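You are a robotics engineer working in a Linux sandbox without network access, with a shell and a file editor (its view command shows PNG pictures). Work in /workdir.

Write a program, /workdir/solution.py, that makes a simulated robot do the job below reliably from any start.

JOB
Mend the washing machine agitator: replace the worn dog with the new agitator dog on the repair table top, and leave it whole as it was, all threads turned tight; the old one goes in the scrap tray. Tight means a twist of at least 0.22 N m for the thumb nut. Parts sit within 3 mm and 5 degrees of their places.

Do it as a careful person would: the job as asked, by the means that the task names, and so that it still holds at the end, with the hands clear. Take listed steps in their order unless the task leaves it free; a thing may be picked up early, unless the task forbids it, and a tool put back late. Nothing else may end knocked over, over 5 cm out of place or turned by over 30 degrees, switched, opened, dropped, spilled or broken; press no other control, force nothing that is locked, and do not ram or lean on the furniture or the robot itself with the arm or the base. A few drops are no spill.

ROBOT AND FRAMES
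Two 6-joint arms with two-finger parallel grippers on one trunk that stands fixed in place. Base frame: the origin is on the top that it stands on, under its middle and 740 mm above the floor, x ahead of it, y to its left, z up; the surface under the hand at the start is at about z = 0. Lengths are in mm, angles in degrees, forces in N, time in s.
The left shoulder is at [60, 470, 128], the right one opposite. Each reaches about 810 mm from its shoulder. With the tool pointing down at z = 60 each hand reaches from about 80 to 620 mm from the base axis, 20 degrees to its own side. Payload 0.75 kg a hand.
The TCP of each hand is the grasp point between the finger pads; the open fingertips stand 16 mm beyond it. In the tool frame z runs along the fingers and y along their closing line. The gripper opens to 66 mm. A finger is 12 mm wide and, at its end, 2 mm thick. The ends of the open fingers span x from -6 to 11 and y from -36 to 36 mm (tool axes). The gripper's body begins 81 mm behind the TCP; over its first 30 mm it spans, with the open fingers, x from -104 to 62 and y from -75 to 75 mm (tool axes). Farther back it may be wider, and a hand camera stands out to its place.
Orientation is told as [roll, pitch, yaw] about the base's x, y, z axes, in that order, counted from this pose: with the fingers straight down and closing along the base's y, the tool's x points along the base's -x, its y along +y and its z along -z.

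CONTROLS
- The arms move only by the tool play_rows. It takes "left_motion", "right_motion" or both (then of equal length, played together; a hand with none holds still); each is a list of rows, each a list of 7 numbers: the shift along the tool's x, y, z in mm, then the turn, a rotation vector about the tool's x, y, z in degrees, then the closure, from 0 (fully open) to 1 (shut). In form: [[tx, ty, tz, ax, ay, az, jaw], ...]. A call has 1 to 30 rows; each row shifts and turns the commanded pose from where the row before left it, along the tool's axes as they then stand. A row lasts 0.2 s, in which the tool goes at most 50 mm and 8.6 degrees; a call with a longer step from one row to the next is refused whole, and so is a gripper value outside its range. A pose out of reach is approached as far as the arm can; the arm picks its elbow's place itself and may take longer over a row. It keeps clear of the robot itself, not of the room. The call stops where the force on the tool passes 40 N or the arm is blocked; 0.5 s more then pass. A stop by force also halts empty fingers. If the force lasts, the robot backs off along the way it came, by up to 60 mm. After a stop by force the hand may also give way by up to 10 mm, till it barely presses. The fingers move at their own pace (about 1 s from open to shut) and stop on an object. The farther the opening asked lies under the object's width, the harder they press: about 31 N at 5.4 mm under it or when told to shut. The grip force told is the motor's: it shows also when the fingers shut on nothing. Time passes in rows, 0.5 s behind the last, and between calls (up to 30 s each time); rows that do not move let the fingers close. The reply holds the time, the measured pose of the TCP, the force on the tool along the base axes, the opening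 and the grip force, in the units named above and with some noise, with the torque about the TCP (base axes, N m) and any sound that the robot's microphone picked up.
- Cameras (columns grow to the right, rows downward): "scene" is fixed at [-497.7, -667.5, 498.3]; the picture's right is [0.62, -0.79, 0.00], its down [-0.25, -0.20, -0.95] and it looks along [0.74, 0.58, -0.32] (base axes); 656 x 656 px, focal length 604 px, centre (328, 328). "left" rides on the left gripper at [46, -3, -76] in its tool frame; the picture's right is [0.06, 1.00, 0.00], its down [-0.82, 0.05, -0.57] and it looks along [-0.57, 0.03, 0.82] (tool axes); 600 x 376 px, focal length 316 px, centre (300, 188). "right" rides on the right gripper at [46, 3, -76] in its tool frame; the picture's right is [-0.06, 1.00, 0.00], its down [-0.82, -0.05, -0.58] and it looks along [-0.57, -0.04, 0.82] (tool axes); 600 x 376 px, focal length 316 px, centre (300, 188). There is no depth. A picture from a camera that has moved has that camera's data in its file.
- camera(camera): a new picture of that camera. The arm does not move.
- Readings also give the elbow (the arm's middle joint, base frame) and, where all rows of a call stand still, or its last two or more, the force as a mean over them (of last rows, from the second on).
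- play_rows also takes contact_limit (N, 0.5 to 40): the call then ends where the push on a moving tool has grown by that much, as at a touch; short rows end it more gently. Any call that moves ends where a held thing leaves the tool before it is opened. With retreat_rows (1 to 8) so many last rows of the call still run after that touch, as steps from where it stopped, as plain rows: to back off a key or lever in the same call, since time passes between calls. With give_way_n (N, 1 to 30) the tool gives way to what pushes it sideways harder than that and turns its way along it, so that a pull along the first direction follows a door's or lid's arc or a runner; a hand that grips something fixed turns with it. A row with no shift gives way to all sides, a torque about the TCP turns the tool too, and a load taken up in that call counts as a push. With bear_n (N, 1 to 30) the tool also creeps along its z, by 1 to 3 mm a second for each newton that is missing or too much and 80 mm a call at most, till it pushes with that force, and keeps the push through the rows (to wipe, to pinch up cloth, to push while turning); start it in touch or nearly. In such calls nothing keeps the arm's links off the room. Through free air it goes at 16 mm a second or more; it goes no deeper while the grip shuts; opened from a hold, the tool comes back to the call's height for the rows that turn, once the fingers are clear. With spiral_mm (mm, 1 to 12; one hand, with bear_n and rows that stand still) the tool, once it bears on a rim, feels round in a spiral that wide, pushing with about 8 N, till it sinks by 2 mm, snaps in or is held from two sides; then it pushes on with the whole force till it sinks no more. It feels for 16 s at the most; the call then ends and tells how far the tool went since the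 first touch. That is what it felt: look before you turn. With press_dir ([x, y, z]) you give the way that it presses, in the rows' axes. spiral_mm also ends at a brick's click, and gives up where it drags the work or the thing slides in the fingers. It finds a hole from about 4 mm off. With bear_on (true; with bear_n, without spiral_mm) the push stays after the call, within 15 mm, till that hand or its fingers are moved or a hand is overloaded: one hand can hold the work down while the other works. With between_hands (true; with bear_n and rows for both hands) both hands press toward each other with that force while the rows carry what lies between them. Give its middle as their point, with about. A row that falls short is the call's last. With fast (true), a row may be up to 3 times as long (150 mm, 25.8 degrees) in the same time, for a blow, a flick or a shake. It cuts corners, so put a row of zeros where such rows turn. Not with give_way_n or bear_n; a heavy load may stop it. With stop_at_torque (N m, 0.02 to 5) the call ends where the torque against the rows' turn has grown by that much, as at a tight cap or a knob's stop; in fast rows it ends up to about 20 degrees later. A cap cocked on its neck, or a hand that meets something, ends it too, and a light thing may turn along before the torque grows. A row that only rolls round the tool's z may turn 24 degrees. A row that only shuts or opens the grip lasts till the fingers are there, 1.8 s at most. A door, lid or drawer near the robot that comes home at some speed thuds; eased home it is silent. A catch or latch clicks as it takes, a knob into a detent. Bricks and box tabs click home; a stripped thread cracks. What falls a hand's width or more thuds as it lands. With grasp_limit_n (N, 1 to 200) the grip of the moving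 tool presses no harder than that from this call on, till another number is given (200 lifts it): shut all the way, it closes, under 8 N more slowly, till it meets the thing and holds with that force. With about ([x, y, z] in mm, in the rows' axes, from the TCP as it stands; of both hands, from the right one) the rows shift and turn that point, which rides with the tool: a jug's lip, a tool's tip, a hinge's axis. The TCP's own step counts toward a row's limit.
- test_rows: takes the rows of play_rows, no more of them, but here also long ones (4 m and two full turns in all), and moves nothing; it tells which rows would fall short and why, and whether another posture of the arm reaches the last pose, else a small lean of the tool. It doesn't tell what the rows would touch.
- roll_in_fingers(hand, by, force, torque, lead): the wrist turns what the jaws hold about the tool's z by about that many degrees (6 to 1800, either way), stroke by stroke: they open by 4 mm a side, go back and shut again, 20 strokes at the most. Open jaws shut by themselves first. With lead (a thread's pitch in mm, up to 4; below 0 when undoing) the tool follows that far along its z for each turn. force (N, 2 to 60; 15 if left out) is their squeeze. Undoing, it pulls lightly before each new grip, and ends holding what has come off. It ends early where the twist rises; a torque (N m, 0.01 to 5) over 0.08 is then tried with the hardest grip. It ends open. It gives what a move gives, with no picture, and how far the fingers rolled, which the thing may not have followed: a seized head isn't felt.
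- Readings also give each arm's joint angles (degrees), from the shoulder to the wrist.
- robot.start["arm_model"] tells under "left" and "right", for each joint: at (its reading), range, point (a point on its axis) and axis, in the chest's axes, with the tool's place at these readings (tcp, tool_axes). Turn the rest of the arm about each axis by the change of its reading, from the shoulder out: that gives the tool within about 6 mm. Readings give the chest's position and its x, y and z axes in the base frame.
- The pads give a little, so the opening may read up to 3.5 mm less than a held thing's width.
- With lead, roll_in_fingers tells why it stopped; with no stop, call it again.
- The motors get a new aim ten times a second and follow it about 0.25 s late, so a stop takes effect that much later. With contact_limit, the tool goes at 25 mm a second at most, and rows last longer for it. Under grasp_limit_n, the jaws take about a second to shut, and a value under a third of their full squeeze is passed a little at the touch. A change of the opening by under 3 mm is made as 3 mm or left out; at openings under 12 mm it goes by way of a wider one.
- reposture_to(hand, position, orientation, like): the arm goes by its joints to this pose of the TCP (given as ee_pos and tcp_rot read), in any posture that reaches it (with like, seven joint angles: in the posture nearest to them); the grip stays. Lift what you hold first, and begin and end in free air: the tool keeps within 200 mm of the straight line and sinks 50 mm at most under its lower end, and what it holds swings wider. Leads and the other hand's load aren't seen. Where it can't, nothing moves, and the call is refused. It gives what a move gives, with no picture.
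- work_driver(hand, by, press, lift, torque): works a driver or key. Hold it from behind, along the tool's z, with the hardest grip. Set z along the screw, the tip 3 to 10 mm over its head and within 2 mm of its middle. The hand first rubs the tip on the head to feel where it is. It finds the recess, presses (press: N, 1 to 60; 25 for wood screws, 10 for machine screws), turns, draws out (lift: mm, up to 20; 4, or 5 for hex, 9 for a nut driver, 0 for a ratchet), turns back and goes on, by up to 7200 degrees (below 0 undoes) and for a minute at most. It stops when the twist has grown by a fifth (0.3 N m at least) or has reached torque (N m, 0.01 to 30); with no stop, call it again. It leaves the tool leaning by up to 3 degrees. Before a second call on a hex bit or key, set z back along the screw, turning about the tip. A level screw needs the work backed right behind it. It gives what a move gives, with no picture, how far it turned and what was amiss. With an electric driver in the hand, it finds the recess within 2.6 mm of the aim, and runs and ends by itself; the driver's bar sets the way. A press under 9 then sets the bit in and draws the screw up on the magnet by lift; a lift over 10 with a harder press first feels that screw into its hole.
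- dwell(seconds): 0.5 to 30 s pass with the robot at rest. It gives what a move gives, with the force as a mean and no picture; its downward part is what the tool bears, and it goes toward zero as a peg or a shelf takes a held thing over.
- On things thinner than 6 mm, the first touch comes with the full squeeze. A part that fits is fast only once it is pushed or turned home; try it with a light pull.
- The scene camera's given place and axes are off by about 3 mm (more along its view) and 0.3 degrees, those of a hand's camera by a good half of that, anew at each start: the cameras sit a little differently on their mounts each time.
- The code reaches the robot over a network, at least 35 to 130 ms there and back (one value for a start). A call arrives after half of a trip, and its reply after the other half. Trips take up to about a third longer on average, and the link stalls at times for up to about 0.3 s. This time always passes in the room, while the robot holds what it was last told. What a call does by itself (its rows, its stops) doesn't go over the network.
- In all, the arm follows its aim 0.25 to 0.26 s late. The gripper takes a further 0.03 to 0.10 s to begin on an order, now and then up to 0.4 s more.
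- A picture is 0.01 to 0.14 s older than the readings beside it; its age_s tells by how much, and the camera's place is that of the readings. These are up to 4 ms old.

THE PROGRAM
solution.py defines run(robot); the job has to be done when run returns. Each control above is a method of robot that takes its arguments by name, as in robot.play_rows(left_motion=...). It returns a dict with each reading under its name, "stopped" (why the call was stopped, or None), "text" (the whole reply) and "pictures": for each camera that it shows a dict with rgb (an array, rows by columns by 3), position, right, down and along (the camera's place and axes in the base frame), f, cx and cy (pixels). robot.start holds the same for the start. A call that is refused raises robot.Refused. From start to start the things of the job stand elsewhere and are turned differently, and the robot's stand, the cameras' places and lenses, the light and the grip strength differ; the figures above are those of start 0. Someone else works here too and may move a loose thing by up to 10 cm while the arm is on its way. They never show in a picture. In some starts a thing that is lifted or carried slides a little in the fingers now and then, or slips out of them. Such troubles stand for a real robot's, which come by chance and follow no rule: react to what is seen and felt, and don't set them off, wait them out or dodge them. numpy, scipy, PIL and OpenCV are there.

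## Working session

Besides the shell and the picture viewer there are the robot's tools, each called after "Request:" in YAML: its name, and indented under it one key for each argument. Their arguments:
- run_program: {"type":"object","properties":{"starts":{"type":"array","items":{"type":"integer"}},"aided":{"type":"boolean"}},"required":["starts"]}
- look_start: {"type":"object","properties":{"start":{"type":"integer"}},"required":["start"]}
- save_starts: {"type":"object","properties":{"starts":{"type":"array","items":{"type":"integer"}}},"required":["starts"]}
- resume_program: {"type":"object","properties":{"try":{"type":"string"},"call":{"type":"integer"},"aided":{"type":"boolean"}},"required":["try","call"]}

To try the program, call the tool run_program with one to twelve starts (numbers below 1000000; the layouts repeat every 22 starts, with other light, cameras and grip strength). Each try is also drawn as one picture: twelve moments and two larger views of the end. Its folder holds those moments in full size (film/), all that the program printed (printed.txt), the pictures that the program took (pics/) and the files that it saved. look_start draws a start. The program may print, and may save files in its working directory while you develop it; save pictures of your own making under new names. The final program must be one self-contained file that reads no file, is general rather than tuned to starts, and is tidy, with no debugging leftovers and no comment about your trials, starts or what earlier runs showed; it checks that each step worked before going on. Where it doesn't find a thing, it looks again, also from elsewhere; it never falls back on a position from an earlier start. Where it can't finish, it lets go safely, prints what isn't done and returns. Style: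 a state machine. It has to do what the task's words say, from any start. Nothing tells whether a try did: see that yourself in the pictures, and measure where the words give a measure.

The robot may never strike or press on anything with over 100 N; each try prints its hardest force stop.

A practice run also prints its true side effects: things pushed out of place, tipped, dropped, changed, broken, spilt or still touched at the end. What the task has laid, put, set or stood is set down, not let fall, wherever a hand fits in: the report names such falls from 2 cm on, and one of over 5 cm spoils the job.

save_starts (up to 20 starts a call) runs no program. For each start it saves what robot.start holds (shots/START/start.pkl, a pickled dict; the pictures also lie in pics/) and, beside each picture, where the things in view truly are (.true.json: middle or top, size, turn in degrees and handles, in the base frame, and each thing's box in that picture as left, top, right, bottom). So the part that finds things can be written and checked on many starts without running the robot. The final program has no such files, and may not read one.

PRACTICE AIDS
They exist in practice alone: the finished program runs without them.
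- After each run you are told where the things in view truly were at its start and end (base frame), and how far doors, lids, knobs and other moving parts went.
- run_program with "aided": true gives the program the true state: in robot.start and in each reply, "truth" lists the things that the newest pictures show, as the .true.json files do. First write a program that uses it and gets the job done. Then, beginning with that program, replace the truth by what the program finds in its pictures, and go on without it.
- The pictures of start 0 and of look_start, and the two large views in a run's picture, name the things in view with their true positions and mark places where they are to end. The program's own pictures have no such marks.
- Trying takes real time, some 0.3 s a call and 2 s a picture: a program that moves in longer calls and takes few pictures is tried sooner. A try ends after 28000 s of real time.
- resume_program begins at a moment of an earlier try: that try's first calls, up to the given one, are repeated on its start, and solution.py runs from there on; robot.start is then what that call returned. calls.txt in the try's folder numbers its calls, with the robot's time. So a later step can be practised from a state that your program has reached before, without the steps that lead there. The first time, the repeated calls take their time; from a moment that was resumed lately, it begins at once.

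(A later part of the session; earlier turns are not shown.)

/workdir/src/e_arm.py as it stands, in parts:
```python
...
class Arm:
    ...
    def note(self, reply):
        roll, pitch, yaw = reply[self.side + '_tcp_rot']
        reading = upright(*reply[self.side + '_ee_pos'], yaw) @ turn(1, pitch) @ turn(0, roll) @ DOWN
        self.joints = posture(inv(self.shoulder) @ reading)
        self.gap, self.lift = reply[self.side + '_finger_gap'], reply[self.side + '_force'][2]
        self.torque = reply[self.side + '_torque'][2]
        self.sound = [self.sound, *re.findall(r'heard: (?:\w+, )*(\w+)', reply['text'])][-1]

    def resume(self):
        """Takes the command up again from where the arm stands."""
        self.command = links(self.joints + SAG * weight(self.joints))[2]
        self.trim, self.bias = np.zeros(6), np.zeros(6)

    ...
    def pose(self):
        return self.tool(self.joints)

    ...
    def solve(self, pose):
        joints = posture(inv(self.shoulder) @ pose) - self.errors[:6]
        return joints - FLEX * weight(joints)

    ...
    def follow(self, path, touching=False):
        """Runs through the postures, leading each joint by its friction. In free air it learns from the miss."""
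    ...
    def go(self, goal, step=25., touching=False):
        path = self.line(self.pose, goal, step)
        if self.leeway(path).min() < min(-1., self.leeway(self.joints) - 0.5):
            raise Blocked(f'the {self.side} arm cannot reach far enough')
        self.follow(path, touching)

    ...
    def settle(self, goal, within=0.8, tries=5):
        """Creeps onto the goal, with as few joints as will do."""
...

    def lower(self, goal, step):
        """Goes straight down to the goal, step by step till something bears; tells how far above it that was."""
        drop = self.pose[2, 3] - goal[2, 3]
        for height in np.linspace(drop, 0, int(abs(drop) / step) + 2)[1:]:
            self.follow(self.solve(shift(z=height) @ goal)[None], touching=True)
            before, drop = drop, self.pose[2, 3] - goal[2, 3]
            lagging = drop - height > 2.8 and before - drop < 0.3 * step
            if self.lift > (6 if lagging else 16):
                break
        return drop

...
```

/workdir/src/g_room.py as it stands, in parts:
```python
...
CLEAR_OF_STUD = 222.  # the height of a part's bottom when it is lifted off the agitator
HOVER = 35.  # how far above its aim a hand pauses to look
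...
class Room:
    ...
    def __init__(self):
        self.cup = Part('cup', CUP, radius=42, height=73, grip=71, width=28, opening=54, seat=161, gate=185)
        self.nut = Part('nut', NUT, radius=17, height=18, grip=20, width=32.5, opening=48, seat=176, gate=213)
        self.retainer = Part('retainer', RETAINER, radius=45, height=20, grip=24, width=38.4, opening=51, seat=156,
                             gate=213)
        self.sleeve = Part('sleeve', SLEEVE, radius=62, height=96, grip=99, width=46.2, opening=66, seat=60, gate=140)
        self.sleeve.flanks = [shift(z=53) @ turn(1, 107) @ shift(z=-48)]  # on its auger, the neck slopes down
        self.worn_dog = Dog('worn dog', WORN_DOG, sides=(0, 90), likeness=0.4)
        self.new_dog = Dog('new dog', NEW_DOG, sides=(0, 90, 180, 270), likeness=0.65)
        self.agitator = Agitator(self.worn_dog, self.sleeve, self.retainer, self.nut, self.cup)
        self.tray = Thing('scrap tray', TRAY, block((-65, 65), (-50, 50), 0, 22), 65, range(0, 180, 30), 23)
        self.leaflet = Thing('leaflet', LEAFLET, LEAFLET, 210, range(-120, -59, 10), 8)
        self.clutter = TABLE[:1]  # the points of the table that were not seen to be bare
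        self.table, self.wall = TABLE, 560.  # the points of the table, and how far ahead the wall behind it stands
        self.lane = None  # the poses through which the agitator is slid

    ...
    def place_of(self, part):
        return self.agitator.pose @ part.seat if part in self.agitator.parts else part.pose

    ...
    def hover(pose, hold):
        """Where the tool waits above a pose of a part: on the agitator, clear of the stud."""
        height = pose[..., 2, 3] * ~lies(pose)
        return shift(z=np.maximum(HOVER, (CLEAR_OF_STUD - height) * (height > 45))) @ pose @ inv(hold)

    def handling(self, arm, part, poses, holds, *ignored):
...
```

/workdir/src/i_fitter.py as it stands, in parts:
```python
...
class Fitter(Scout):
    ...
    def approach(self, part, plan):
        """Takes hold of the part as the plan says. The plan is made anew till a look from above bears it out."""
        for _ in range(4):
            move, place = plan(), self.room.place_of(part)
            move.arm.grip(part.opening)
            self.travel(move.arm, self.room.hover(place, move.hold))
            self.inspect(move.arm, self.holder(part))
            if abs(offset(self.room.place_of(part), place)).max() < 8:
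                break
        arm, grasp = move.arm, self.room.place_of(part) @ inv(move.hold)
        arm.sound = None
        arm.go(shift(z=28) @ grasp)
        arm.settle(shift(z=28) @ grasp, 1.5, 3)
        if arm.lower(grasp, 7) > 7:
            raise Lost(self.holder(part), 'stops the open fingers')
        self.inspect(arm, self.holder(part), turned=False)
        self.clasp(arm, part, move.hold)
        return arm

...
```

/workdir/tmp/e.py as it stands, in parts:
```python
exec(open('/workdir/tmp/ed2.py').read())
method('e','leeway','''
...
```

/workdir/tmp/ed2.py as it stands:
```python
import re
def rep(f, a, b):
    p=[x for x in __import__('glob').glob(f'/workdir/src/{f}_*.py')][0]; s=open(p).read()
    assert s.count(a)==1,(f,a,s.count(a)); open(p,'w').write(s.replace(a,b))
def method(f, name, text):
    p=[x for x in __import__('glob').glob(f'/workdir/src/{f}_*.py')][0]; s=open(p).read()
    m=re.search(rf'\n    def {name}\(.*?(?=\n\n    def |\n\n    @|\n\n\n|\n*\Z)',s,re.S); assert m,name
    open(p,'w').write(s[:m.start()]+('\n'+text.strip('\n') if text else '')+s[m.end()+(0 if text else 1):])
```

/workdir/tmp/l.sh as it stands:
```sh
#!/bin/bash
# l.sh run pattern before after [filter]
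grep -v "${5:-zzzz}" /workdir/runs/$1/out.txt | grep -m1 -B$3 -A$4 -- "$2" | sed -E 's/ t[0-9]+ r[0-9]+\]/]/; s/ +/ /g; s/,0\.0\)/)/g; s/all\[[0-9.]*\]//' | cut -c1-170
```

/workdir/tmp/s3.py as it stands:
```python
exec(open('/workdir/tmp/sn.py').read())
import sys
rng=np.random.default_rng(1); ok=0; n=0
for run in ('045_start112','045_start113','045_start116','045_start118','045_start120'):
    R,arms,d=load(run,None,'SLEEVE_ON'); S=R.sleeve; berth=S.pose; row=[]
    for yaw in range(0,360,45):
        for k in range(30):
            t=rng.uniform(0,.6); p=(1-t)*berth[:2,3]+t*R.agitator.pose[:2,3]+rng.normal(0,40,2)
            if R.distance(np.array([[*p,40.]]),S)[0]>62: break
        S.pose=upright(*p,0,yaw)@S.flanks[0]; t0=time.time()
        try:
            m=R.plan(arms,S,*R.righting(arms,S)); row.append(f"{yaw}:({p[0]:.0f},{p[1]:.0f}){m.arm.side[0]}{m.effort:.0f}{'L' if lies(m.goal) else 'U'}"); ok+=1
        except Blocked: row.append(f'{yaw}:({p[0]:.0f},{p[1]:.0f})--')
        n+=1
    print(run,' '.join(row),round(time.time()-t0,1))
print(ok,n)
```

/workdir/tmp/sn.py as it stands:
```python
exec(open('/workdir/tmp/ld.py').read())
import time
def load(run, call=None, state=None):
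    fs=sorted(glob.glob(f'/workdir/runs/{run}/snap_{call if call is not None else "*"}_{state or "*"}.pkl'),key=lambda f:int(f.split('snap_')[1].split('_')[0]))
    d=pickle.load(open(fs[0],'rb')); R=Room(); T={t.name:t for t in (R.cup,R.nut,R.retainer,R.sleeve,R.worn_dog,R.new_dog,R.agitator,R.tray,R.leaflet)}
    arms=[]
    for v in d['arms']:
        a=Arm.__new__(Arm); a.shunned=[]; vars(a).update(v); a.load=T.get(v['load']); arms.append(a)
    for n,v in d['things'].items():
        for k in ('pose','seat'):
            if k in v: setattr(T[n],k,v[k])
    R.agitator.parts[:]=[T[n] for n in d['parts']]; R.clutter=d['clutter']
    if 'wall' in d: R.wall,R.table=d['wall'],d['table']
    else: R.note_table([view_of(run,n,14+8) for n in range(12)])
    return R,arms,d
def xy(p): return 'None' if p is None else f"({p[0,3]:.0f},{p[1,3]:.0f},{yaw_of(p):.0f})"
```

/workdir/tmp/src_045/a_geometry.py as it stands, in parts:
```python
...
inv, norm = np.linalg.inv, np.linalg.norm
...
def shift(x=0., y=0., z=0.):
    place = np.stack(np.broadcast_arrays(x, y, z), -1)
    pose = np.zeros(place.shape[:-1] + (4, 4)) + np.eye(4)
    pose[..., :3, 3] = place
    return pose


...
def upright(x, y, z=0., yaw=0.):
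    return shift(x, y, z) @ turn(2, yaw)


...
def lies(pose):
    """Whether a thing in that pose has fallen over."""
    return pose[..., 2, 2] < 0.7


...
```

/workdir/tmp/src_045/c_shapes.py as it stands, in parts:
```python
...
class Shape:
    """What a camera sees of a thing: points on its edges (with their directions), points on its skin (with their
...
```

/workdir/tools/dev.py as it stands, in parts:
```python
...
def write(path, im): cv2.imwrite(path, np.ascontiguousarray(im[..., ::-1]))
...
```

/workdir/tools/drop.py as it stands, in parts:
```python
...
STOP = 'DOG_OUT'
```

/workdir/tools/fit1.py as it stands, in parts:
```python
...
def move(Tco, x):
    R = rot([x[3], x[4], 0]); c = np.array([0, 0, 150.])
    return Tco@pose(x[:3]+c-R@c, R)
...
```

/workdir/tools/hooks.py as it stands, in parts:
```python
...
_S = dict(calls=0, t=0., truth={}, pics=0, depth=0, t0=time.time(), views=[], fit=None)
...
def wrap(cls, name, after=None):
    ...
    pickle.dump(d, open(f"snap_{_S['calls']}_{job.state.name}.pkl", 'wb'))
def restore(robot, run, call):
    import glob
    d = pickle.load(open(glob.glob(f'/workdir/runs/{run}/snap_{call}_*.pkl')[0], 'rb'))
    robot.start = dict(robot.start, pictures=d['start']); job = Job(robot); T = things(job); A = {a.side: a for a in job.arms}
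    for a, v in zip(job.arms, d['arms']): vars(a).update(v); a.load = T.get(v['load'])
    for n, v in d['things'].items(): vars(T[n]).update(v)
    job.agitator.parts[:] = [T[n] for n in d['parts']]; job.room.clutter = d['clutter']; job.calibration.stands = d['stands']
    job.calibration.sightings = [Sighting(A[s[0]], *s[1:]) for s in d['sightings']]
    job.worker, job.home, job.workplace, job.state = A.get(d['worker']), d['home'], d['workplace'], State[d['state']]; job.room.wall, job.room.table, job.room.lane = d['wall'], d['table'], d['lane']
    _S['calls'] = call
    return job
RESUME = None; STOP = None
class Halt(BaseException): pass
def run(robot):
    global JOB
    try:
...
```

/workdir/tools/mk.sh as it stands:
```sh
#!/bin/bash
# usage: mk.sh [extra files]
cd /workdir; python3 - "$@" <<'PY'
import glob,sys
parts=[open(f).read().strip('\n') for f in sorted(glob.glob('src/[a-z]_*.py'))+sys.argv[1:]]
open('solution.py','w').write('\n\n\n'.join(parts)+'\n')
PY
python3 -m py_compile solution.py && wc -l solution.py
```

```bash
cd /workdir; cat > tmp/e1.py <<'E'
exec(open('/workdir/tmp/ed2.py').read())
rep('g','''        """Where the tool waits above a pose of a part: on the agitator, clear of the stud."""
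        height = pose[..., 2, 3] * ~lies(pose)
        return shift(z=np.maximum(HOVER, (CLEAR_OF_STUD - height) * (height > 45))) @ pose @ inv(hold)
''','''        """Where the tool waits above a pose of a part: on the agitator, clear of the stud; where a fallen part's top
        slopes down, clear of its overhang."""
        height, overhang = pose[..., 2, 3] * ~lies(pose), 1.4 * HOVER * np.maximum(-pose[..., 2, 2], 0)
        return shift(overhang * pose[..., 0, 2], overhang * pose[..., 1, 2],
                     np.maximum(HOVER, (CLEAR_OF_STUD - height) * (height > 45))) @ pose @ inv(hold)
''')
rep('g','''        self.sleeve.flanks =''','''        self.sleeve.bulk = Shape(rings=[(0, 62, 0, 72), (0, 45, 72, 81), (0, 24, 81, 96)])
        self.sleeve.flanks =''')
rep('e','''    def lower(self, goal, step):
        """Goes straight down to the goal, step by step till something bears; tells how far above it that was."""
        drop = self.pose[2, 3] - goal[2, 3]
        for height in np.linspace(drop, 0, int(abs(drop) / step) + 2)[1:]:
            self.follow(self.solve(shift(z=height) @ goal)[None], touching=True)
''','''    def lower(self, goal, step, slant=np.array([0, 0, 1])):
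        """Goes down to the goal, step by step till something bears; tells how far above it that was."""
        drop = self.pose[2, 3] - goal[2, 3]
        for height in np.linspace(drop, 0, int(abs(drop) / step) + 2)[1:]:
            self.follow(self.solve(shift(*height * slant) @ goal)[None], touching=True)
''')
rep('i','''        arm, grasp = move.arm, self.room.place_of(part) @ inv(move.hold)
        arm.sound = None
        arm.go(shift(z=28) @ grasp)
        arm.settle(shift(z=28) @ grasp, 1.5, 3)
        if arm.lower(grasp, 7) > 7:
''','''        arm, place = move.arm, self.room.place_of(part)
        grasp, hover = place @ inv(move.hold), self.room.hover(place, move.hold)
        slant = (hover - grasp)[:3, 3] / (hover - grasp)[2, 3]
        arm.sound = None
        arm.go(shift(*28 * slant) @ grasp)
        arm.settle(shift(*28 * slant) @ grasp, 1.5, 3)
        if arm.lower(grasp, 7, slant) > 7:
''')
E
python3 tmp/e1.py; python3 - <<'E'
s=open('/workdir/tools/hooks.py').read()
s=s.replace("def restore(robot, run, call):\n    import glob\n","def restore(robot, run, call, lost=None):\n    import glob\n")
s=s.replace("    _S['calls'] = call\n    return job","""    _S['calls'] = call
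    if lost:
        name, pose, _S['calls'] = lost; t = T[name]; t.pose = pose; job.doubtful = [t]
        if t in job.agitator.parts: job.agitator.parts.remove(t)
        for a in job.arms: a.note(robot.start); a.resume(); a.load = None; a.closure = float(np.clip(1 - a.gap / 66, 0, 1))
    return job""")
open('/workdir/tools/hooks.py','w').write(s)
E
python3 tmp/s3.py
cat > tmp/res.py <<'E'
RESUME = ('052_start8', 274, ('sleeve', upright(245, 591), 353)); STOP = 'DOG_OUT'
wrap(Fitter, 'stand_up')
E
tools/mk.sh tools/hooks.py tmp/res.py
```

```text
045_start112 0:(373,-226)-- 45:(411,-205)-- 90:(360,-254)r14U 135:(350,-249)r16U 180:(374,-231)r21U 225:(425,-193)r27U 270:(383,-225)-- 315:(353,-244)-- 0.0
045_start113 0:(363,288)l10U 45:(421,269)l9U 90:(363,332)l9U 135:(426,261)l11U 180:(446,279)l11U 225:(392,284)l13U 270:(435,271)l9U 315:(386,296)l9U 0.3
045_start116 0:(296,410)l10U 45:(294,369)l10U 90:(278,373)l11U 135:(275,432)l14U 180:(288,395)-- 225:(308,375)l10U 270:(266,407)l10U 315:(282,405)l10U 0.4
045_start118 0:(223,417)l15U 45:(237,421)l19U 90:(293,538)l14U 135:(251,710)-- 180:(223,618)-- 225:(244,500)-- 270:(242,442)l17U 315:(310,554)l21U 0.1
045_start120 0:(372,320)l11U 45:(412,291)l10U 90:(356,379)l11U 135:(359,347)l10U 180:(391,267)-- 225:(397,361)l15U 270:(394,349)l14U 315:(432,326)-- 0.1
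30 40
1977 solution.py
```

Request:
resume_program:
  try: "052_start8"
  call: 353
  aided: true

```text
start 8: the program ran to its end; ended at 606 s after 42 calls; force stops 0; side effects: none; picture: runs/053_start8/film.png
truly, at the start (base frame, mm): agitator base middle [166.0, 186.0, 105.0], turned -106.0 degrees; thrust ring middle [166.0, 186.0, 57.0], turned -106.0 degrees; agitator dog middle [140.0, 11.0, 11.0], turned 71.0 degrees; auger sleeve middle [166.0, 186.0, 108.0], turned -106.0 degrees; retainer plate middle [166.0, 186.0, 166.0], turned -106.0 degrees; softener cup middle [166.0, 186.0, 198.0], turned -106.0 degrees; scrap top [364.0, 425.0, 4.0], turned -63.0 degrees; scrap tray middle [364.0, 425.0, 11.0], turned -63.0 degrees
truly, at the end (base frame, mm): agitator base middle [171.0, 232.0, 105.0], turned -106.0 degrees; thrust ring middle [171.0, 232.0, 58.0], turned -106.0 degrees; dog carrier middle [171.0, 232.0, 113.0], turned -106.0 degrees; agitator dog middle [164.0, 205.0, 123.0], turned -106.0 degrees; agitator dog middle [198.0, 224.0, 123.0], turned -16.0 degrees; agitator dog middle [179.0, 259.0, 123.0], turned 74.0 degrees; agitator dog middle [140.0, 11.0, 11.0], turned 71.0 degrees; auger sleeve middle [254.0, 585.0, 48.0], turned 20.0 degrees; retainer plate middle [506.0, 528.0, 10.0], turned 74.0 degrees; thumb nut middle [509.0, 326.0, 9.0], turned 15.0 degrees; softener cup middle [407.0, 601.0, 37.0], turned -46.0 degrees; worn dog middle [144.0, 240.0, 123.0], turned 164.0 degrees; scrap top [364.0, 425.0, 4.0], turned -63.0 degrees; scrap tray middle [364.0, 425.0, 11.0], turned -63.0 degrees; washer parts box middle [530.0, 720.0, 40.0], turned -78.0 degrees
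```

```bash
cd /workdir; tmp/l.sh 053_start8 'recover' 0 60 | sed -E 's/all\[.*//'
```

```text
[353] recover 
[355] grip 66.0 -> 65.8 (287.8,544.4,119.5|-59.6,32.9)
[356] grip 66.0 -> 66.0 (261.7,-470.8,359.8|0.1,0.4)
[356] locate sleeve
[357] fly left (224.8,578.4,212.9|40.0) -> miss [-0.08 -0.17 0.17] q [ 34. -31. 122. -0. 91. -1.]
[358] sight sleeve (245.0,591.0,0.0|-0.0) 43.0 1.0 -> True (232.5,631.8,67.9|-61.8,70.8) T(245,591,-33|-147,109) #0 e0.86 c0.79 
[358] stand_up sleeve
[358] approach sleeve 
[359] grip 66.0 -> 65.8 (224.4,578.8,213.4|39.9,0.1)
[361] fly left (282.9,537.8,80.3|-61.8,34.2) -> miss [ 0.08 -0.43 0.81] q [ -6. -4. 132. 28. 77. 47.]
[362] sight sleeve (232.5,631.8,67.9|-61.8,70.8) 14.0 1.0 -> True (234.7,631.6,68.6|-61.8,71.1) T(245,591,-33|-147,109) #1 e0.81 c0.41 
[363] settle (283.8,540.4,74.4|-61.8,33.9) 1.5 3.0 -> [ 0.17 0.16 0.35 0.15 -0.22 -0.01]
[368] lower (278.1,551.0,46.4|-61.8,33.9) 7.0 -> 1.4 at (277.6,551.1,47.7|-61.7,33.9) F 2.9
[369] sight sleeve (234.7,631.6,68.6|-61.8,71.1) 14.0 0.0 -> True (234.0,632.9,68.7|-61.8,70.6) T(244,592,-33|-147,109) #2 e0.66 c0.29 
[370] settle (277.2,552.4,45.8|-61.8,34.4) 0.7 -> [-0.42 -0.28 0.53 -0.39 0.07 -0.43]
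[371] grip 0.0 -> 46.2 (276.9,552.4,46.4|-62.3,34.1)
[371] lift left
[373] pull 25.0 -> True F -5.0 (276.9,552.7,52.2|-62.5,34.1)
[376] behold sleeve change [ 1.2 -0.45 0.59 0.76 0.36 -0.12] hold [89.27 -0.45 33.22] (239.7,621.5,102.7|-61.9,70.5) T(250,581,1|-148,109) #3 e0.72 c0.29 
[376] set_down left (265.0,585.0,0.0|120.0)
[379] fly left (270.0,576.8,129.8|120.7,75.4) -> miss [0.26 1.39 0.55] q [ -10. 11. 128. 48. 105. -145.]
[380] behold sleeve change [ 0.12 -0.13 0.1 0.18 0.03 -0.03] hold [89.39 -0.58 33.32] (265.4,586.4,35.4|119.8,0.1) T(254,587,35|20,0) #4 e0.84 c0.06 
[389] lower (270.0,576.7,79.9|120.9,75.4) 3.0 -> 15.2 at (269.9,576.8,95.1|120.9,75.9) F 8.8
[389] release left
[391] grip 66.0 -> 66.0 (269.8,576.6,95.2|120.9,76.0)
[393] sight sleeve (264.5,585.8,0.2|120.0) 14.0 1.0 -> True (265.4,584.5,-0.2|120.0) T(254,585,0|20,0) #5 e0.72 c0.23 
[393] locate sleeve
[394] fly left (245.2,571.9,212.8|40.0) -> miss [ 0.15 -0.3 -0.32] q [ 29. -28. 120. -0. 91. -7.]
[395] sight sleeve (265.4,584.5,-0.2|120.0) 43.0 1.0 -> True (262.5,585.8,-0.0|120.0) T(254,585,0|20,0) #6 e0.70 c0.91 
[395] STATE SLEEVE_OFF cpu 9 mem 160
[395] take_off sleeve
[395] STATE DOG_OUT cpu 10 mem 254
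[395] end cpu 10 mem 254
```

View /workdir/runs/053_start8/film.png

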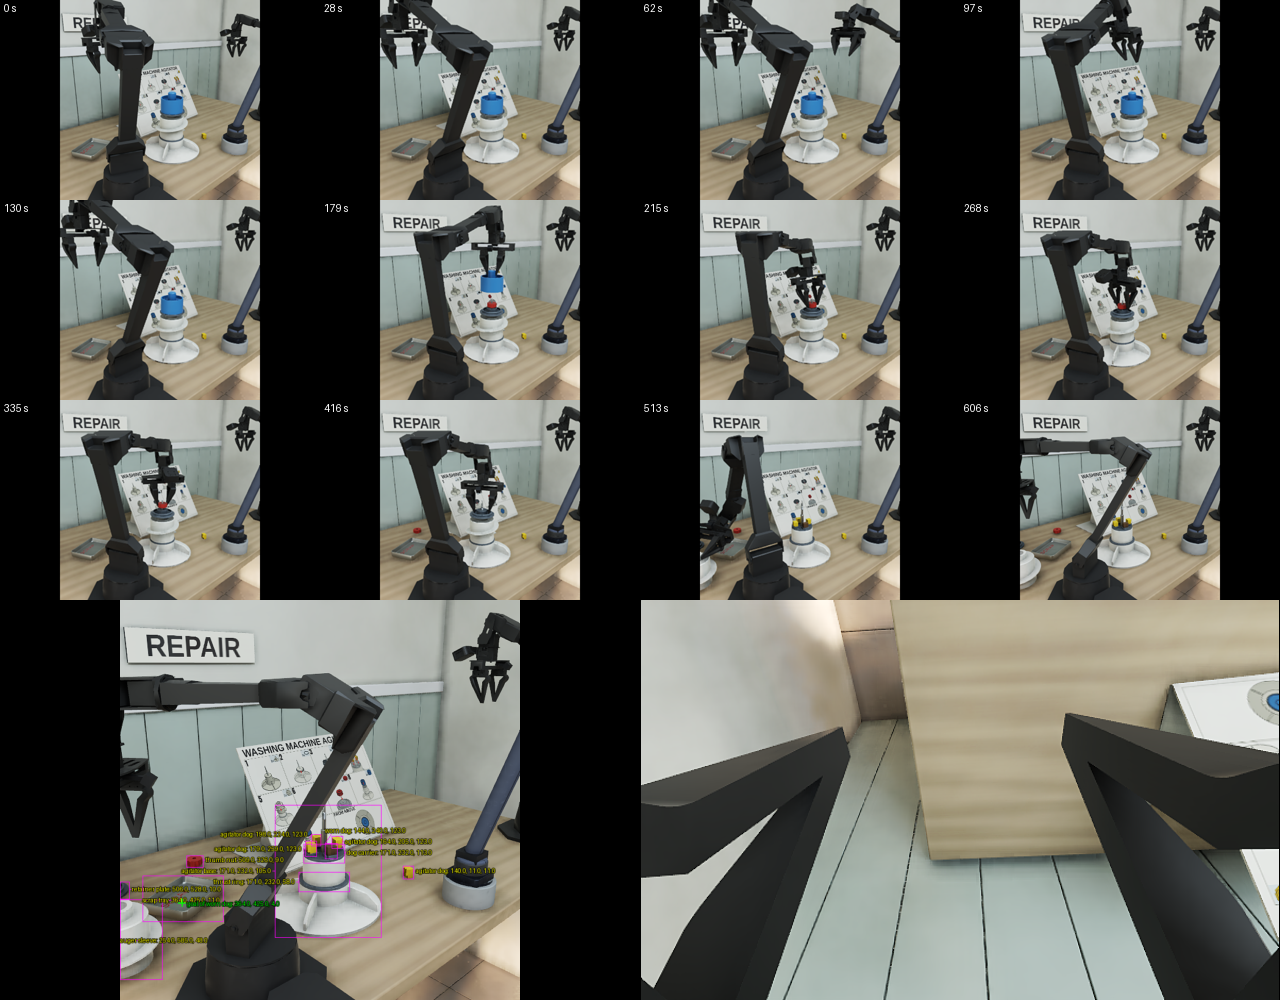

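```bash
cd /workdir; tools/mk.sh tools/hooks.py
```

```text
1973 solution.py
```

Request:
run_program:
  starts: [300,301,302,303,304,305,306,307,308,309,310,311]
  aided: true

```text
start 300: the program ran to its end; ended at 906 s after 360 calls; force stops 0; side effects: none; picture: runs/054_start300/film.png
truly, at the start (base frame, mm): agitator base middle [91.0, 212.0, 105.0], turned -125.0 degrees; thrust ring middle [91.0, 212.0, 57.0], turned -125.0 degrees; agitator dog middle [161.0, -62.0, 11.0], turned -134.0 degrees; auger sleeve middle [91.0, 212.0, 108.0], turned -125.0 degrees; retainer plate middle [91.0, 212.0, 166.0], turned -125.0 degrees; softener cup middle [91.0, 212.0, 198.0], turned -125.0 degrees; scrap top [229.0, 458.0, 4.0], turned -96.0 degrees; leaflet middle [362.0, -219.0, 133.0], turned -104.0 degrees; scrap tray middle [229.0, 458.0, 11.0], turned -96.0 degrees
truly, at the end (base frame, mm): agitator base middle [91.0, 212.0, 105.0], turned -125.0 degrees; thrust ring middle [91.0, 212.0, 57.0], turned -125.0 degrees; agitator dog middle [161.0, -62.0, 11.0], turned -134.0 degrees; auger sleeve middle [91.0, 212.0, 108.0], turned -125.0 degrees; retainer plate middle [91.0, 212.0, 166.0], turned -125.0 degrees; softener cup middle [91.0, 212.0, 198.0], turned -125.0 degrees; scrap top [229.0, 458.0, 4.0], turned -96.0 degrees; scrap tray middle [229.0, 458.0, 11.0], turned -96.0 degrees; leaflet middle [362.0, -219.0, 133.0], turned -104.0 degrees
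While trying to find the agitator: the left camera cannot make out the agitator.
While trying to find the agitator: the left camera cannot make out the agitator.
While trying to find the agitator: the left camera cannot make out the agitator.
While trying to find the agitator: the left camera cannot make out the agitator.
While trying to find the agitator: the left camera cannot make out the agitator.
While trying to find the agitator: the left camera cannot make out the agitator.
Not done: find the agitator; find the other things on the table; take off the cup; slide the agitator to where a hand can work on it; unscrew the nut; take off the retainer; take off the sleeve; put the worn dog in the scrap tray; set in the new dog; put on the sleeve; put on the retainer; screw the nut tight; press on the cup; slide the agitator back.

start 301: the program ran to its end; ended at 1216 s after 828 calls; force stops 0; side effects: none; picture: runs/054_start301/film.png
truly, at the start (base frame, mm): agitator base middle [216.0, -103.0, 105.0], turned -117.0 degrees; thrust ring middle [216.0, -103.0, 57.0], turned -117.0 degrees; agitator dog middle [240.0, -401.0, 11.0], turned 45.0 degrees; auger sleeve middle [216.0, -103.0, 108.0], turned -117.0 degrees; retainer plate middle [216.0, -103.0, 166.0], turned -117.0 degrees; softener cup middle [216.0, -103.0, 198.0], turned -117.0 degrees; scrap top [166.0, 227.0, 4.0], turned -113.0 degrees; leaflet middle [390.0, -487.0, 133.0], turned -95.0 degrees; washer parts box middle [530.0, 420.0, 40.0], turned -78.0 degrees; scrap tray middle [166.0, 227.0, 11.0], turned -113.0 degrees
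truly, at the end (base frame, mm): agitator base middle [214.0, -100.0, 105.0], turned -117.0 degrees; thrust ring middle [214.0, -100.0, 57.0], turned -117.0 degrees; auger sleeve middle [214.0, -100.0, 108.0], turned -114.0 degrees; retainer plate middle [214.0, -100.0, 165.0], turned -117.0 degrees; softener cup middle [214.0, -100.0, 198.0], turned -117.0 degrees; worn dog middle [176.0, 222.0, 15.0], turned 68.0 degrees; scrap top [166.0, 227.0, 4.0], turned -113.0 degrees; leaflet middle [390.0, -487.0, 133.0], turned -95.0 degrees; washer parts box middle [530.0, 420.0, 40.0], turned -78.0 degrees; scrap tray middle [166.0, 227.0, 11.0], turned -113.0 degrees
The agitator is mended.

start 302: the program ran to its end; ended at 1117 s after 754 calls; force stops 0; side effects: none; picture: runs/054_start302/film.png
truly, at the start (base frame, mm): agitator base middle [150.0, 235.0, 105.0], turned -68.0 degrees; thrust ring middle [150.0, 235.0, 57.0], turned -68.0 degrees; agitator dog middle [176.0, -31.0, 11.0], turned 168.0 degrees; auger sleeve middle [150.0, 235.0, 108.0], turned -68.0 degrees; retainer plate middle [150.0, 235.0, 166.0], turned -68.0 degrees; softener cup middle [150.0, 235.0, 198.0], turned -68.0 degrees; scrap top [288.0, 500.0, 4.0], turned -128.0 degrees; scrap tray middle [288.0, 500.0, 11.0], turned -128.0 degrees; leaflet middle [392.0, -224.0, 133.0], turned -75.0 degrees; washer parts box middle [530.0, 720.0, 40.0], turned -78.0 degrees
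truly, at the end (base frame, mm): agitator base middle [148.0, 236.0, 105.0], turned -68.0 degrees; thrust ring middle [148.0, 236.0, 57.0], turned -69.0 degrees; auger sleeve middle [148.0, 235.0, 108.0], turned -69.0 degrees; retainer plate middle [147.0, 236.0, 166.0], turned -69.0 degrees; softener cup middle [148.0, 236.0, 198.0], turned -70.0 degrees; worn dog middle [286.0, 498.0, 15.0], turned -158.0 degrees; scrap top [288.0, 500.0, 4.0], turned -128.0 degrees; scrap tray middle [288.0, 500.0, 11.0], turned -128.0 degrees; leaflet middle [392.0, -224.0, 133.0], turned -75.0 degrees
The agitator is mended.

start 303: the program ran to its end; ended at 1061 s after 749 calls; force stops 0; side effects: none; picture: runs/054_start303/film.png
truly, at the start (base frame, mm): agitator base middle [83.0, 201.0, 105.0], turned -91.0 degrees; thrust ring middle [83.0, 201.0, 57.0], turned -91.0 degrees; agitator dog middle [178.0, -128.0, 11.0], turned 33.0 degrees; auger sleeve middle [83.0, 201.0, 108.0], turned -91.0 degrees; retainer plate middle [83.0, 201.0, 166.0], turned -91.0 degrees; softener cup middle [83.0, 201.0, 198.0], turned -91.0 degrees; scrap top [226.0, 537.0, 4.0], turned -78.0 degrees; scrap tray middle [226.0, 537.0, 11.0], turned -78.0 degrees; leaflet middle [416.0, -114.0, 133.0], turned -75.0 degrees
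truly, at the end (base frame, mm): agitator base middle [82.0, 200.0, 105.0], turned -92.0 degrees; thrust ring middle [82.0, 201.0, 57.0], turned -92.0 degrees; auger sleeve middle [82.0, 200.0, 108.0], turned -93.0 degrees; retainer plate middle [82.0, 200.0, 166.0], turned -96.0 degrees; softener cup middle [82.0, 200.0, 198.0], turned -90.0 degrees; worn dog middle [231.0, 534.0, 15.0], turned 71.0 degrees; scrap top [226.0, 537.0, 4.0], turned -78.0 degrees; scrap tray middle [226.0, 537.0, 11.0], turned -78.0 degrees
While trying to press on the cup: the cup is not where it was.
The agitator is mended.

start 304: the program ran to its end; ended at 710 s after 448 calls; force stops 0; side effects: none; picture: runs/054_start304/film.png
truly, at the start (base frame, mm): agitator base middle [211.0, -142.0, 105.0], turned -57.0 degrees; thrust ring middle [211.0, -142.0, 57.0], turned -57.0 degrees; agitator dog middle [19.0, -205.0, 11.0], turned 105.0 degrees; auger sleeve middle [211.0, -142.0, 108.0], turned -57.0 degrees; retainer plate middle [211.0, -142.0, 166.0], turned -57.0 degrees; softener cup middle [211.0, -142.0, 198.0], turned -57.0 degrees; scrap top [299.0, 141.0, 4.0], turned -84.0 degrees; leaflet middle [525.0, -411.0, 133.0], turned -87.0 degrees; washer parts box middle [530.0, 420.0, 40.0], turned -78.0 degrees
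truly, at the end (base frame, mm): agitator base middle [225.0, -198.0, 105.0], turned -56.0 degrees; thrust ring middle [224.0, -198.0, 58.0], turned -55.0 degrees; dog carrier middle [225.0, -198.0, 113.0], turned -56.0 degrees; agitator dog middle [241.0, -221.0, 123.0], turned -56.0 degrees; agitator dog middle [248.0, -182.0, 123.0], turned 34.0 degrees; agitator dog middle [19.0, -205.0, 11.0], turned 105.0 degrees; auger sleeve middle [297.0, -425.0, 48.0], turned -114.0 degrees; retainer plate middle [250.0, -597.0, 10.0], turned -175.0 degrees; thumb nut middle [376.0, -598.0, 9.0], turned 179.0 degrees; softener cup middle [437.0, -94.0, 37.0], turned -57.0 degrees; worn dog middle [297.0, 142.0, 15.0], turned -144.0 degrees; scrap top [299.0, 141.0, 4.0], turned -84.0 degrees; leaflet middle [525.0, -411.0, 133.0], turned -87.0 degrees
While trying to set in the new dog: no hand can bring the new dog to its place.
While trying to set in the new dog: no hand can bring the new dog to its place.
While trying to set in the new dog: no hand can bring the new dog to its place.
While trying to set in the new dog: no hand can bring the new dog to its place.
While trying to set in the new dog: no hand can bring the new dog to its place.
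While trying to set in the new dog: no hand can bring the new dog to its place.
Not done: set in the new dog; put on the sleeve; put on the retainer; screw the nut tight; press on the cup; slide the agitator back.

start 305: the program ran to its end; ended at 1131 s after 781 calls; force stops 0; side effects: none; picture: runs/054_start305/film.png
truly, at the start (base frame, mm): agitator base middle [194.0, -45.0, 105.0], turned -94.0 degrees; thrust ring middle [194.0, -45.0, 57.0], turned -94.0 degrees; auger sleeve middle [194.0, -45.0, 108.0], turned -94.0 degrees; retainer plate middle [194.0, -45.0, 166.0], turned -94.0 degrees; softener cup middle [194.0, -45.0, 198.0], turned -94.0 degrees; leaflet middle [482.0, -334.0, 133.0], turned -102.0 degrees; washer parts box middle [530.0, 420.0, 40.0], turned -78.0 degrees; scrap tray middle [154.0, 279.0, 11.0], turned -119.0 degrees
truly, at the end (base frame, mm): agitator base middle [195.0, -44.0, 105.0], turned -97.0 degrees; thrust ring middle [196.0, -44.0, 57.0], turned -97.0 degrees; auger sleeve middle [196.0, -44.0, 108.0], turned -99.0 degrees; retainer plate middle [195.0, -44.0, 166.0], turned -119.0 degrees; softener cup middle [195.0, -44.0, 198.0], turned -95.0 degrees; worn dog middle [154.0, 280.0, 15.0], turned -148.0 degrees; scrap top [154.0, 279.0, 4.0], turned -119.0 degrees; leaflet middle [482.0, -334.0, 133.0], turned -102.0 degrees; scrap tray middle [154.0, 279.0, 11.0], turned -119.0 degrees; washer parts box middle [530.0, 420.0, 40.0], turned -78.0 degrees
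While trying to put on the retainer: the retainer has left the fingers.
The agitator is mended.

start 306: the program ran to its end; ended at 1015 s after 708 calls; force stops 0; side effects: none; picture: runs/054_start306/film.png
truly, at the start (base frame, mm): agitator base middle [152.0, 211.0, 105.0], turned -109.0 degrees; thrust ring middle [152.0, 211.0, 57.0], turned -109.0 degrees; agitator dog middle [279.0, -5.0, 11.0], turned -3.0 degrees; auger sleeve middle [152.0, 211.0, 108.0], turned -109.0 degrees; retainer plate middle [152.0, 211.0, 166.0], turned -109.0 degrees; softener cup middle [152.0, 211.0, 198.0], turned -109.0 degrees; scrap top [264.0, 472.0, 4.0], turned -110.0 degrees; scrap tray middle [264.0, 472.0, 11.0], turned -110.0 degrees; washer parts box middle [530.0, 720.0, 40.0], turned -78.0 degrees
truly, at the end (base frame, mm): agitator base middle [153.0, 212.0, 105.0], turned -109.0 degrees; thrust ring middle [154.0, 212.0, 57.0], turned -109.0 degrees; auger sleeve middle [154.0, 212.0, 108.0], turned -109.0 degrees; retainer plate middle [153.0, 212.0, 165.0], turned -110.0 degrees; softener cup middle [153.0, 212.0, 198.0], turned -108.0 degrees; worn dog middle [261.0, 472.0, 15.0], turned -170.0 degrees; scrap top [264.0, 472.0, 4.0], turned -110.0 degrees; scrap tray middle [264.0, 472.0, 11.0], turned -110.0 degrees
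The agitator is mended.

start 307: the program ran to its end; ended at 1076 s after 730 calls; force stops 0; side effects: none; picture: runs/054_start307/film.png
truly, at the start (base frame, mm): agitator base middle [36.0, -238.0, 105.0], turned -86.0 degrees; thrust ring middle [36.0, -238.0, 57.0], turned -86.0 degrees; agitator dog middle [224.0, -323.0, 11.0], turned -166.0 degrees; auger sleeve middle [36.0, -238.0, 108.0], turned -86.0 degrees; retainer plate middle [36.0, -238.0, 166.0], turned -86.0 degrees; softener cup middle [36.0, -238.0, 198.0], turned -86.0 degrees; scrap top [230.0, 105.0, 4.0], turned -101.0 degrees; leaflet middle [435.0, -354.0, 133.0], turned -88.0 degrees; washer parts box middle [480.0, 370.0, 40.0], turned -78.0 degrees
truly, at the end (base frame, mm): agitator base middle [36.0, -239.0, 105.0], turned -87.0 degrees; thrust ring middle [36.0, -239.0, 57.0], turned -88.0 degrees; auger sleeve middle [36.0, -240.0, 108.0], turned -88.0 degrees; retainer plate middle [36.0, -239.0, 166.0], turned -88.0 degrees; softener cup middle [36.0, -239.0, 198.0], turned -86.0 degrees; worn dog middle [231.0, 101.0, 15.0], turned -102.0 degrees; scrap top [230.0, 105.0, 4.0], turned -101.0 degrees; leaflet middle [435.0, -354.0, 133.0], turned -88.0 degrees; washer parts box middle [480.0, 370.0, 40.0], turned -78.0 degrees
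The agitator is mended.

start 308: the program ran to its end; ended at 1093 s after 769 calls; force stops 0; side effects: none; picture: runs/054_start308/film.png
truly, at the start (base frame, mm): agitator base middle [199.0, -99.0, 105.0], turned -104.0 degrees; thrust ring middle [199.0, -99.0, 57.0], turned -104.0 degrees; agitator dog middle [39.0, -170.0, 11.0], turned 13.0 degrees; auger sleeve middle [199.0, -99.0, 108.0], turned -104.0 degrees; retainer plate middle [199.0, -99.0, 166.0], turned -104.0 degrees; softener cup middle [199.0, -99.0, 198.0], turned -104.0 degrees; scrap top [191.0, 164.0, 4.0], turned -56.0 degrees; leaflet middle [507.0, -301.0, 133.0], turned -91.0 degrees; washer parts box middle [530.0, 420.0, 40.0], turned -78.0 degrees
truly, at the end (base frame, mm): agitator base middle [200.0, -100.0, 105.0], turned -106.0 degrees; thrust ring middle [200.0, -100.0, 57.0], turned -106.0 degrees; auger sleeve middle [199.0, -100.0, 108.0], turned -107.0 degrees; retainer plate middle [200.0, -100.0, 166.0], turned -108.0 degrees; softener cup middle [200.0, -100.0, 198.0], turned -106.0 degrees; worn dog middle [191.0, 164.0, 15.0], turned -116.0 degrees; scrap top [191.0, 164.0, 4.0], turned -56.0 degrees; leaflet middle [507.0, -301.0, 133.0], turned -91.0 degrees; washer parts box middle [530.0, 420.0, 40.0], turned -78.0 degrees
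The agitator is mended.

start 309: the program ran to its end; ended at 778 s after 273 calls; force stops 0; side effects: none; picture: runs/054_start309/film.png
truly, at the start (base frame, mm): agitator base middle [142.0, 231.0, 105.0], turned -90.0 degrees; thrust ring middle [142.0, 231.0, 57.0], turned -90.0 degrees; agitator dog middle [52.0, -67.0, 11.0], turned -149.0 degrees; auger sleeve middle [142.0, 231.0, 108.0], turned -90.0 degrees; retainer plate middle [142.0, 231.0, 166.0], turned -90.0 degrees; softener cup middle [142.0, 231.0, 198.0], turned -90.0 degrees; scrap top [253.0, 484.0, 4.0], turned -64.0 degrees; scrap tray middle [253.0, 484.0, 11.0], turned -64.0 degrees; leaflet middle [411.0, -129.0, 133.0], turned -75.0 degrees
truly, at the end (base frame, mm): agitator base middle [142.0, 232.0, 105.0], turned -90.0 degrees; thrust ring middle [142.0, 232.0, 57.0], turned -90.0 degrees; agitator dog middle [52.0, -67.0, 11.0], turned -149.0 degrees; auger sleeve middle [142.0, 232.0, 108.0], turned -90.0 degrees; retainer plate middle [142.0, 232.0, 166.0], turned -90.0 degrees; softener cup middle [118.0, 214.0, 199.0], turned -76.0 degrees; scrap top [253.0, 484.0, 4.0], turned -64.0 degrees; scrap tray middle [253.0, 484.0, 11.0], turned -64.0 degrees
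While trying to take off the cup: the cup has left the fingers.
While trying to take off the cup: there is no clear way for the left arm.
While trying to take off the cup: the agitator cannot be found.
While trying to take off the cup: the agitator cannot be found.
While trying to take off the cup: the agitator cannot be found.
While trying to take off the cup: the agitator cannot be found.
Not done: take off the cup; slide the agitator to where a hand can work on it; unscrew the nut; take off the retainer; take off the sleeve; put the worn dog in the scrap tray; set in the new dog; put on the sleeve; put on the retainer; screw the nut tight; press on the cup; slide the agitator back.

start 310: the program ran to its end; ended at 1054 s after 752 calls; force stops 0; side effects: none; picture: runs/054_start310/film.png
truly, at the start (base frame, mm): agitator base middle [86.0, -255.0, 105.0], turned -90.0 degrees; thrust ring middle [86.0, -255.0, 57.0], turned -90.0 degrees; auger sleeve middle [86.0, -255.0, 108.0], turned -90.0 degrees; retainer plate middle [86.0, -255.0, 166.0], turned -90.0 degrees; softener cup middle [86.0, -255.0, 198.0], turned -90.0 degrees; scrap top [129.0, 3.0, 4.0], turned -93.0 degrees; leaflet middle [395.0, -541.0, 133.0], turned -80.0 degrees; washer parts box middle [480.0, 320.0, 40.0], turned -78.0 degrees
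truly, at the end (base frame, mm): agitator base middle [85.0, -256.0, 105.0], turned -86.0 degrees; thrust ring middle [86.0, -256.0, 57.0], turned -86.0 degrees; auger sleeve middle [86.0, -257.0, 108.0], turned -85.0 degrees; retainer plate middle [85.0, -256.0, 166.0], turned -85.0 degrees; softener cup middle [85.0, -256.0, 198.0], turned -86.0 degrees; worn dog middle [126.0, 1.0, 15.0], turned -152.0 degrees; scrap top [129.0, 2.0, 4.0], turned -93.0 degrees; leaflet middle [395.0, -541.0, 133.0], turned -80.0 degrees
The agitator is mended.

start 311: the program ran to its end; ended at 1175 s after 786 calls; force stops 0; side effects: none; picture: runs/054_start311/film.png
truly, at the start (base frame, mm): agitator base middle [103.0, 222.0, 105.0], turned -113.0 degrees; thrust ring middle [103.0, 222.0, 57.0], turned -113.0 degrees; agitator dog middle [271.0, -76.0, 11.0], turned -169.0 degrees; auger sleeve middle [103.0, 222.0, 108.0], turned -113.0 degrees; retainer plate middle [103.0, 222.0, 166.0], turned -113.0 degrees; softener cup middle [103.0, 222.0, 198.0], turned -113.0 degrees; scrap top [260.0, 537.0, 4.0], turned -111.0 degrees; leaflet middle [420.0, -197.0, 133.0], turned -97.0 degrees; scrap tray middle [260.0, 537.0, 11.0], turned -111.0 degrees
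truly, at the end (base frame, mm): agitator base middle [103.0, 221.0, 105.0], turned -120.0 degrees; auger sleeve middle [102.0, 220.0, 108.0], turned -117.0 degrees; softener cup middle [103.0, 221.0, 198.0], turned -116.0 degrees; worn dog middle [258.0, 535.0, 15.0], turned -171.0 degrees; scrap top [260.0, 537.0, 4.0], turned -111.0 degrees; scrap tray middle [260.0, 537.0, 11.0], turned -111.0 degrees; leaflet middle [420.0, -197.0, 133.0], turned -97.0 degrees
While trying to take off the retainer: the retainer has left the fingers.
While trying to put on the sleeve: the sleeve is not where it was.
The agitator is mended.
```

```bash
cd /workdir; tmp/l.sh 054_start300 'calibrate' 0 75 'fly' | sed -E 's/all\[/\[/' | head -34; ls runs/054_start300/fits | head -40 | tr '\n' ' '; cat tmp/g.py
```

```text
[0] calibrate 
[27] add -> False left (100.0,220.0,0.0|-0.0) T(91,212,0|-125,0) #5 e0.44 c-0.20 [0.44, 0.42] 
[27] add -> False left (100.0,220.0,0.0|-0.0) T(91,212,0|-125,0) #4 e0.60 c-0.30 [0.49, 0.6] 
[27] add -> True right (119.3,216.7,0.0|-0.0) T(91,212,0|-125,0) #10 e0.74 c0.22 [0.57, 0.74] [ 0. 0.26 0.24 -0.88 -0.29 0.01 -0. -0. 0.68]
[27] add -> False left (119.3,216.7,0.0|-0.0) T(91,212,0|-125,0) #3 e0.41 c-0.02 [0.41, 0.23] 
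[27] add -> False left (119.3,216.7,0.0|-0.0) T(91,212,0|-125,0) #0 e0.40 c-0.21 [0.4, 0.18] 
[27] add -> True right (132.4,224.4,0.0|-0.0) T(91,212,0|-125,0) #9 e0.72 c0.13 [0.72, 0.7] [ 0.24 0.25 0.04 -1.01 -0.73 1.03 1.44 -0.65 0.85]
[27] add -> False left (132.4,224.4,0.0|-0.0) T(91,212,0|-125,0) #1 e0.47 c-0.07 [0.47, 0.16] 
[27] add -> True left (95.9,217.8,0.0|-0.0) T(91,212,0|-125,0) #2 e0.98 c-0.05 [0.98, 0.19] [ 0.26 0.61 0.42 2. -0.07 -0.47 -0.14 -0. 0.67]
[27] add -> False right (95.9,217.8,0.0|-0.0) T(91,212,0|-125,0) 
[27] add -> False right (95.9,217.8,0.0|-0.0) T(91,212,0|-125,0) 
[27] add -> False right (95.9,217.8,0.0|-0.0) T(91,212,0|-125,0) 
[27] add -> False right (95.9,217.8,0.0|-0.0) T(91,212,0|-125,0) 
[27] add -> False left (95.9,217.8,0.0|-0.0) T(91,212,0|-125,0) #5 e0.45 c-0.22 [0.45, 0.44] 
[27] add -> False left (95.9,217.8,0.0|-0.0) T(91,212,0|-125,0) #4 e0.59 c-0.28 [0.49, 0.59] 
[27] add -> False left (95.9,217.8,0.0|-0.0) T(91,212,0|-125,0) #3 e0.41 c-0.07 [0.41, 0.38] 
[27] add -> False left (95.9,217.8,0.0|-0.0) T(91,212,0|-125,0) #0 e0.44 c-0.10 [0.44, 0.41] 
[27] add -> False left (95.9,217.8,0.0|-0.0) T(91,212,0|-125,0) 
[27] add -> False right (95.9,217.8,0.0|-0.0) T(91,212,0|-125,0) 
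[27] add -> False right (95.9,217.8,0.0|-0.0) T(91,212,0|-125,0) 
[27] add -> False right (95.9,217.8,0.0|-0.0) T(91,212,0|-125,0) 
[27] add -> False right (95.9,217.8,0.0|-0.0) T(91,212,0|-125,0) 
[29] add -> True right (94.5,215.3,0.0|-0.0) T(91,212,0|-125,0) #12 e0.74 c0.62 [0.74, 0.74] [ 0.4 0.48 -0.24 -0.73 -0. -2.18 1.32 -0.8 1.12]
[31] add -> True right (94.2,215.0,0.0|-0.0) T(91,212,0|-125,0) #13 e0.82 c0.53 [0.82, 0.82] [ 0.19 0.33 -0.32 -0.8 0.09 -2.38 1.57 0.21 1.83]
[33] add -> True right (94.6,215.3,0.0|-0.0) T(91,212,0|-125,0) #14 e0.64 c0.51 [0.64, 0.64] [ 0.29 0.37 -0.1 -0.91 -0.2 -2.37 2.09 0.28 0.12]
[35] add -> True right (94.4,215.0,0.0|-0.0) T(91,212,0|-125,0) #15 e0.68 c0.61 [0.68, 0.67] [ 0.27 0.35 -0.23 -0.91 -0.04 -2.38 2.01 0.31 0.73]
[38] add -> False left (94.4,215.0,0.0|-0.0) T(91,212,0|-125,0) #16 e0.52 c0.10 [0.41, 0.52] 
[40] add -> False left (94.4,215.0,0.0|-0.0) T(91,212,0|-125,0) #17 e0.61 c-0.08 [0.51, 0.61] 
[43] add -> False left (94.4,215.0,0.0|-0.0) T(91,212,0|-125,0) #18 e0.40 c0.11 [0.4, 0.4] 
[46] add -> True left (92.1,215.1,0.0|-0.0) T(91,212,0|-125,0) #19 e0.76 c0.25 [0.4, 0.76] [ 0.01 0.43 -0.41 1.47 0.8 -1.68 0.7 0.43 -1.92]
[48] add -> False left (92.1,215.1,0.0|-0.0) T(91,212,0|-125,0) #20 e0.53 c-0.03 [0.36, 0.53] 
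[50] add -> False left (92.1,215.1,0.0|-0.0) T(91,212,0|-125,0) #21 e0.54 c0.06 [0.44, 0.54] 
[53] add -> False left (92.1,215.1,0.0|-0.0) T(91,212,0|-125,0) #22 e0.48 c0.00 [0.48, 0.55] 
[55] add -> False left (92.1,215.1,0.0|-0.0) T(91,212,0|-125,0) #23 e0.53 c0.12 [0.39, 0.53] 
000_cal.jpg 001_cal.jpg 002_cal.jpg 003_cal.jpg 004_cal.jpg 005_cal.jpg 009_cal.jpg 010_cal.jpg 012_cal.jpg 013_cal.jpg 014_cal.jpg 015_cal.jpg 016_cal.jpg 017_cal.jpg 018_cal.jpg 019_cal.jpg 020_cal.jpg 021_cal.jpg 022_cal.jpg 023_cal.jpg 024_cal.jpg 025_cal.jpg 026_cal.jpg 029_cal.jpg 030_cal.jpg 031_cal.jpg 035_cal.jpg 036_cal.jpg 038_cal.jpg 039_cal.jpg 040_cal.jpg 041_cal.jpg 042_cal.jpg 043_cal.jpg 044_cal.jpg 045_cal.jpg 046_cal.jpg 047_cal.jpg 048_cal.jpg 049_cal.jpg import sys,cv2,numpy as np,glob
run=sys.argv[1]; cols=int(sys.argv[2]); sc=float(sys.argv[3])
ims=[]
for n in sys.argv[4:]:
    for f in sorted(glob.glob(f'/workdir/runs/{run}/fits/{n}*')): ims.append(cv2.resize(cv2.imread(f),None,fx=sc,fy=sc,interpolation=cv2.INTER_AREA))
while len(ims)%cols: ims.append(ims[0]*0)
cv2.imwrite('/workdir/tmp/m.png',np.vstack([np.hstack(ims[i:i+cols]) for i in range(0,len(ims),cols)]))
```

```bash
cd /workdir; python3 tmp/g.py 054_start300 3 0.45 002 004 005 016 017 019 020 021 013
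```

```text
(no output)
```

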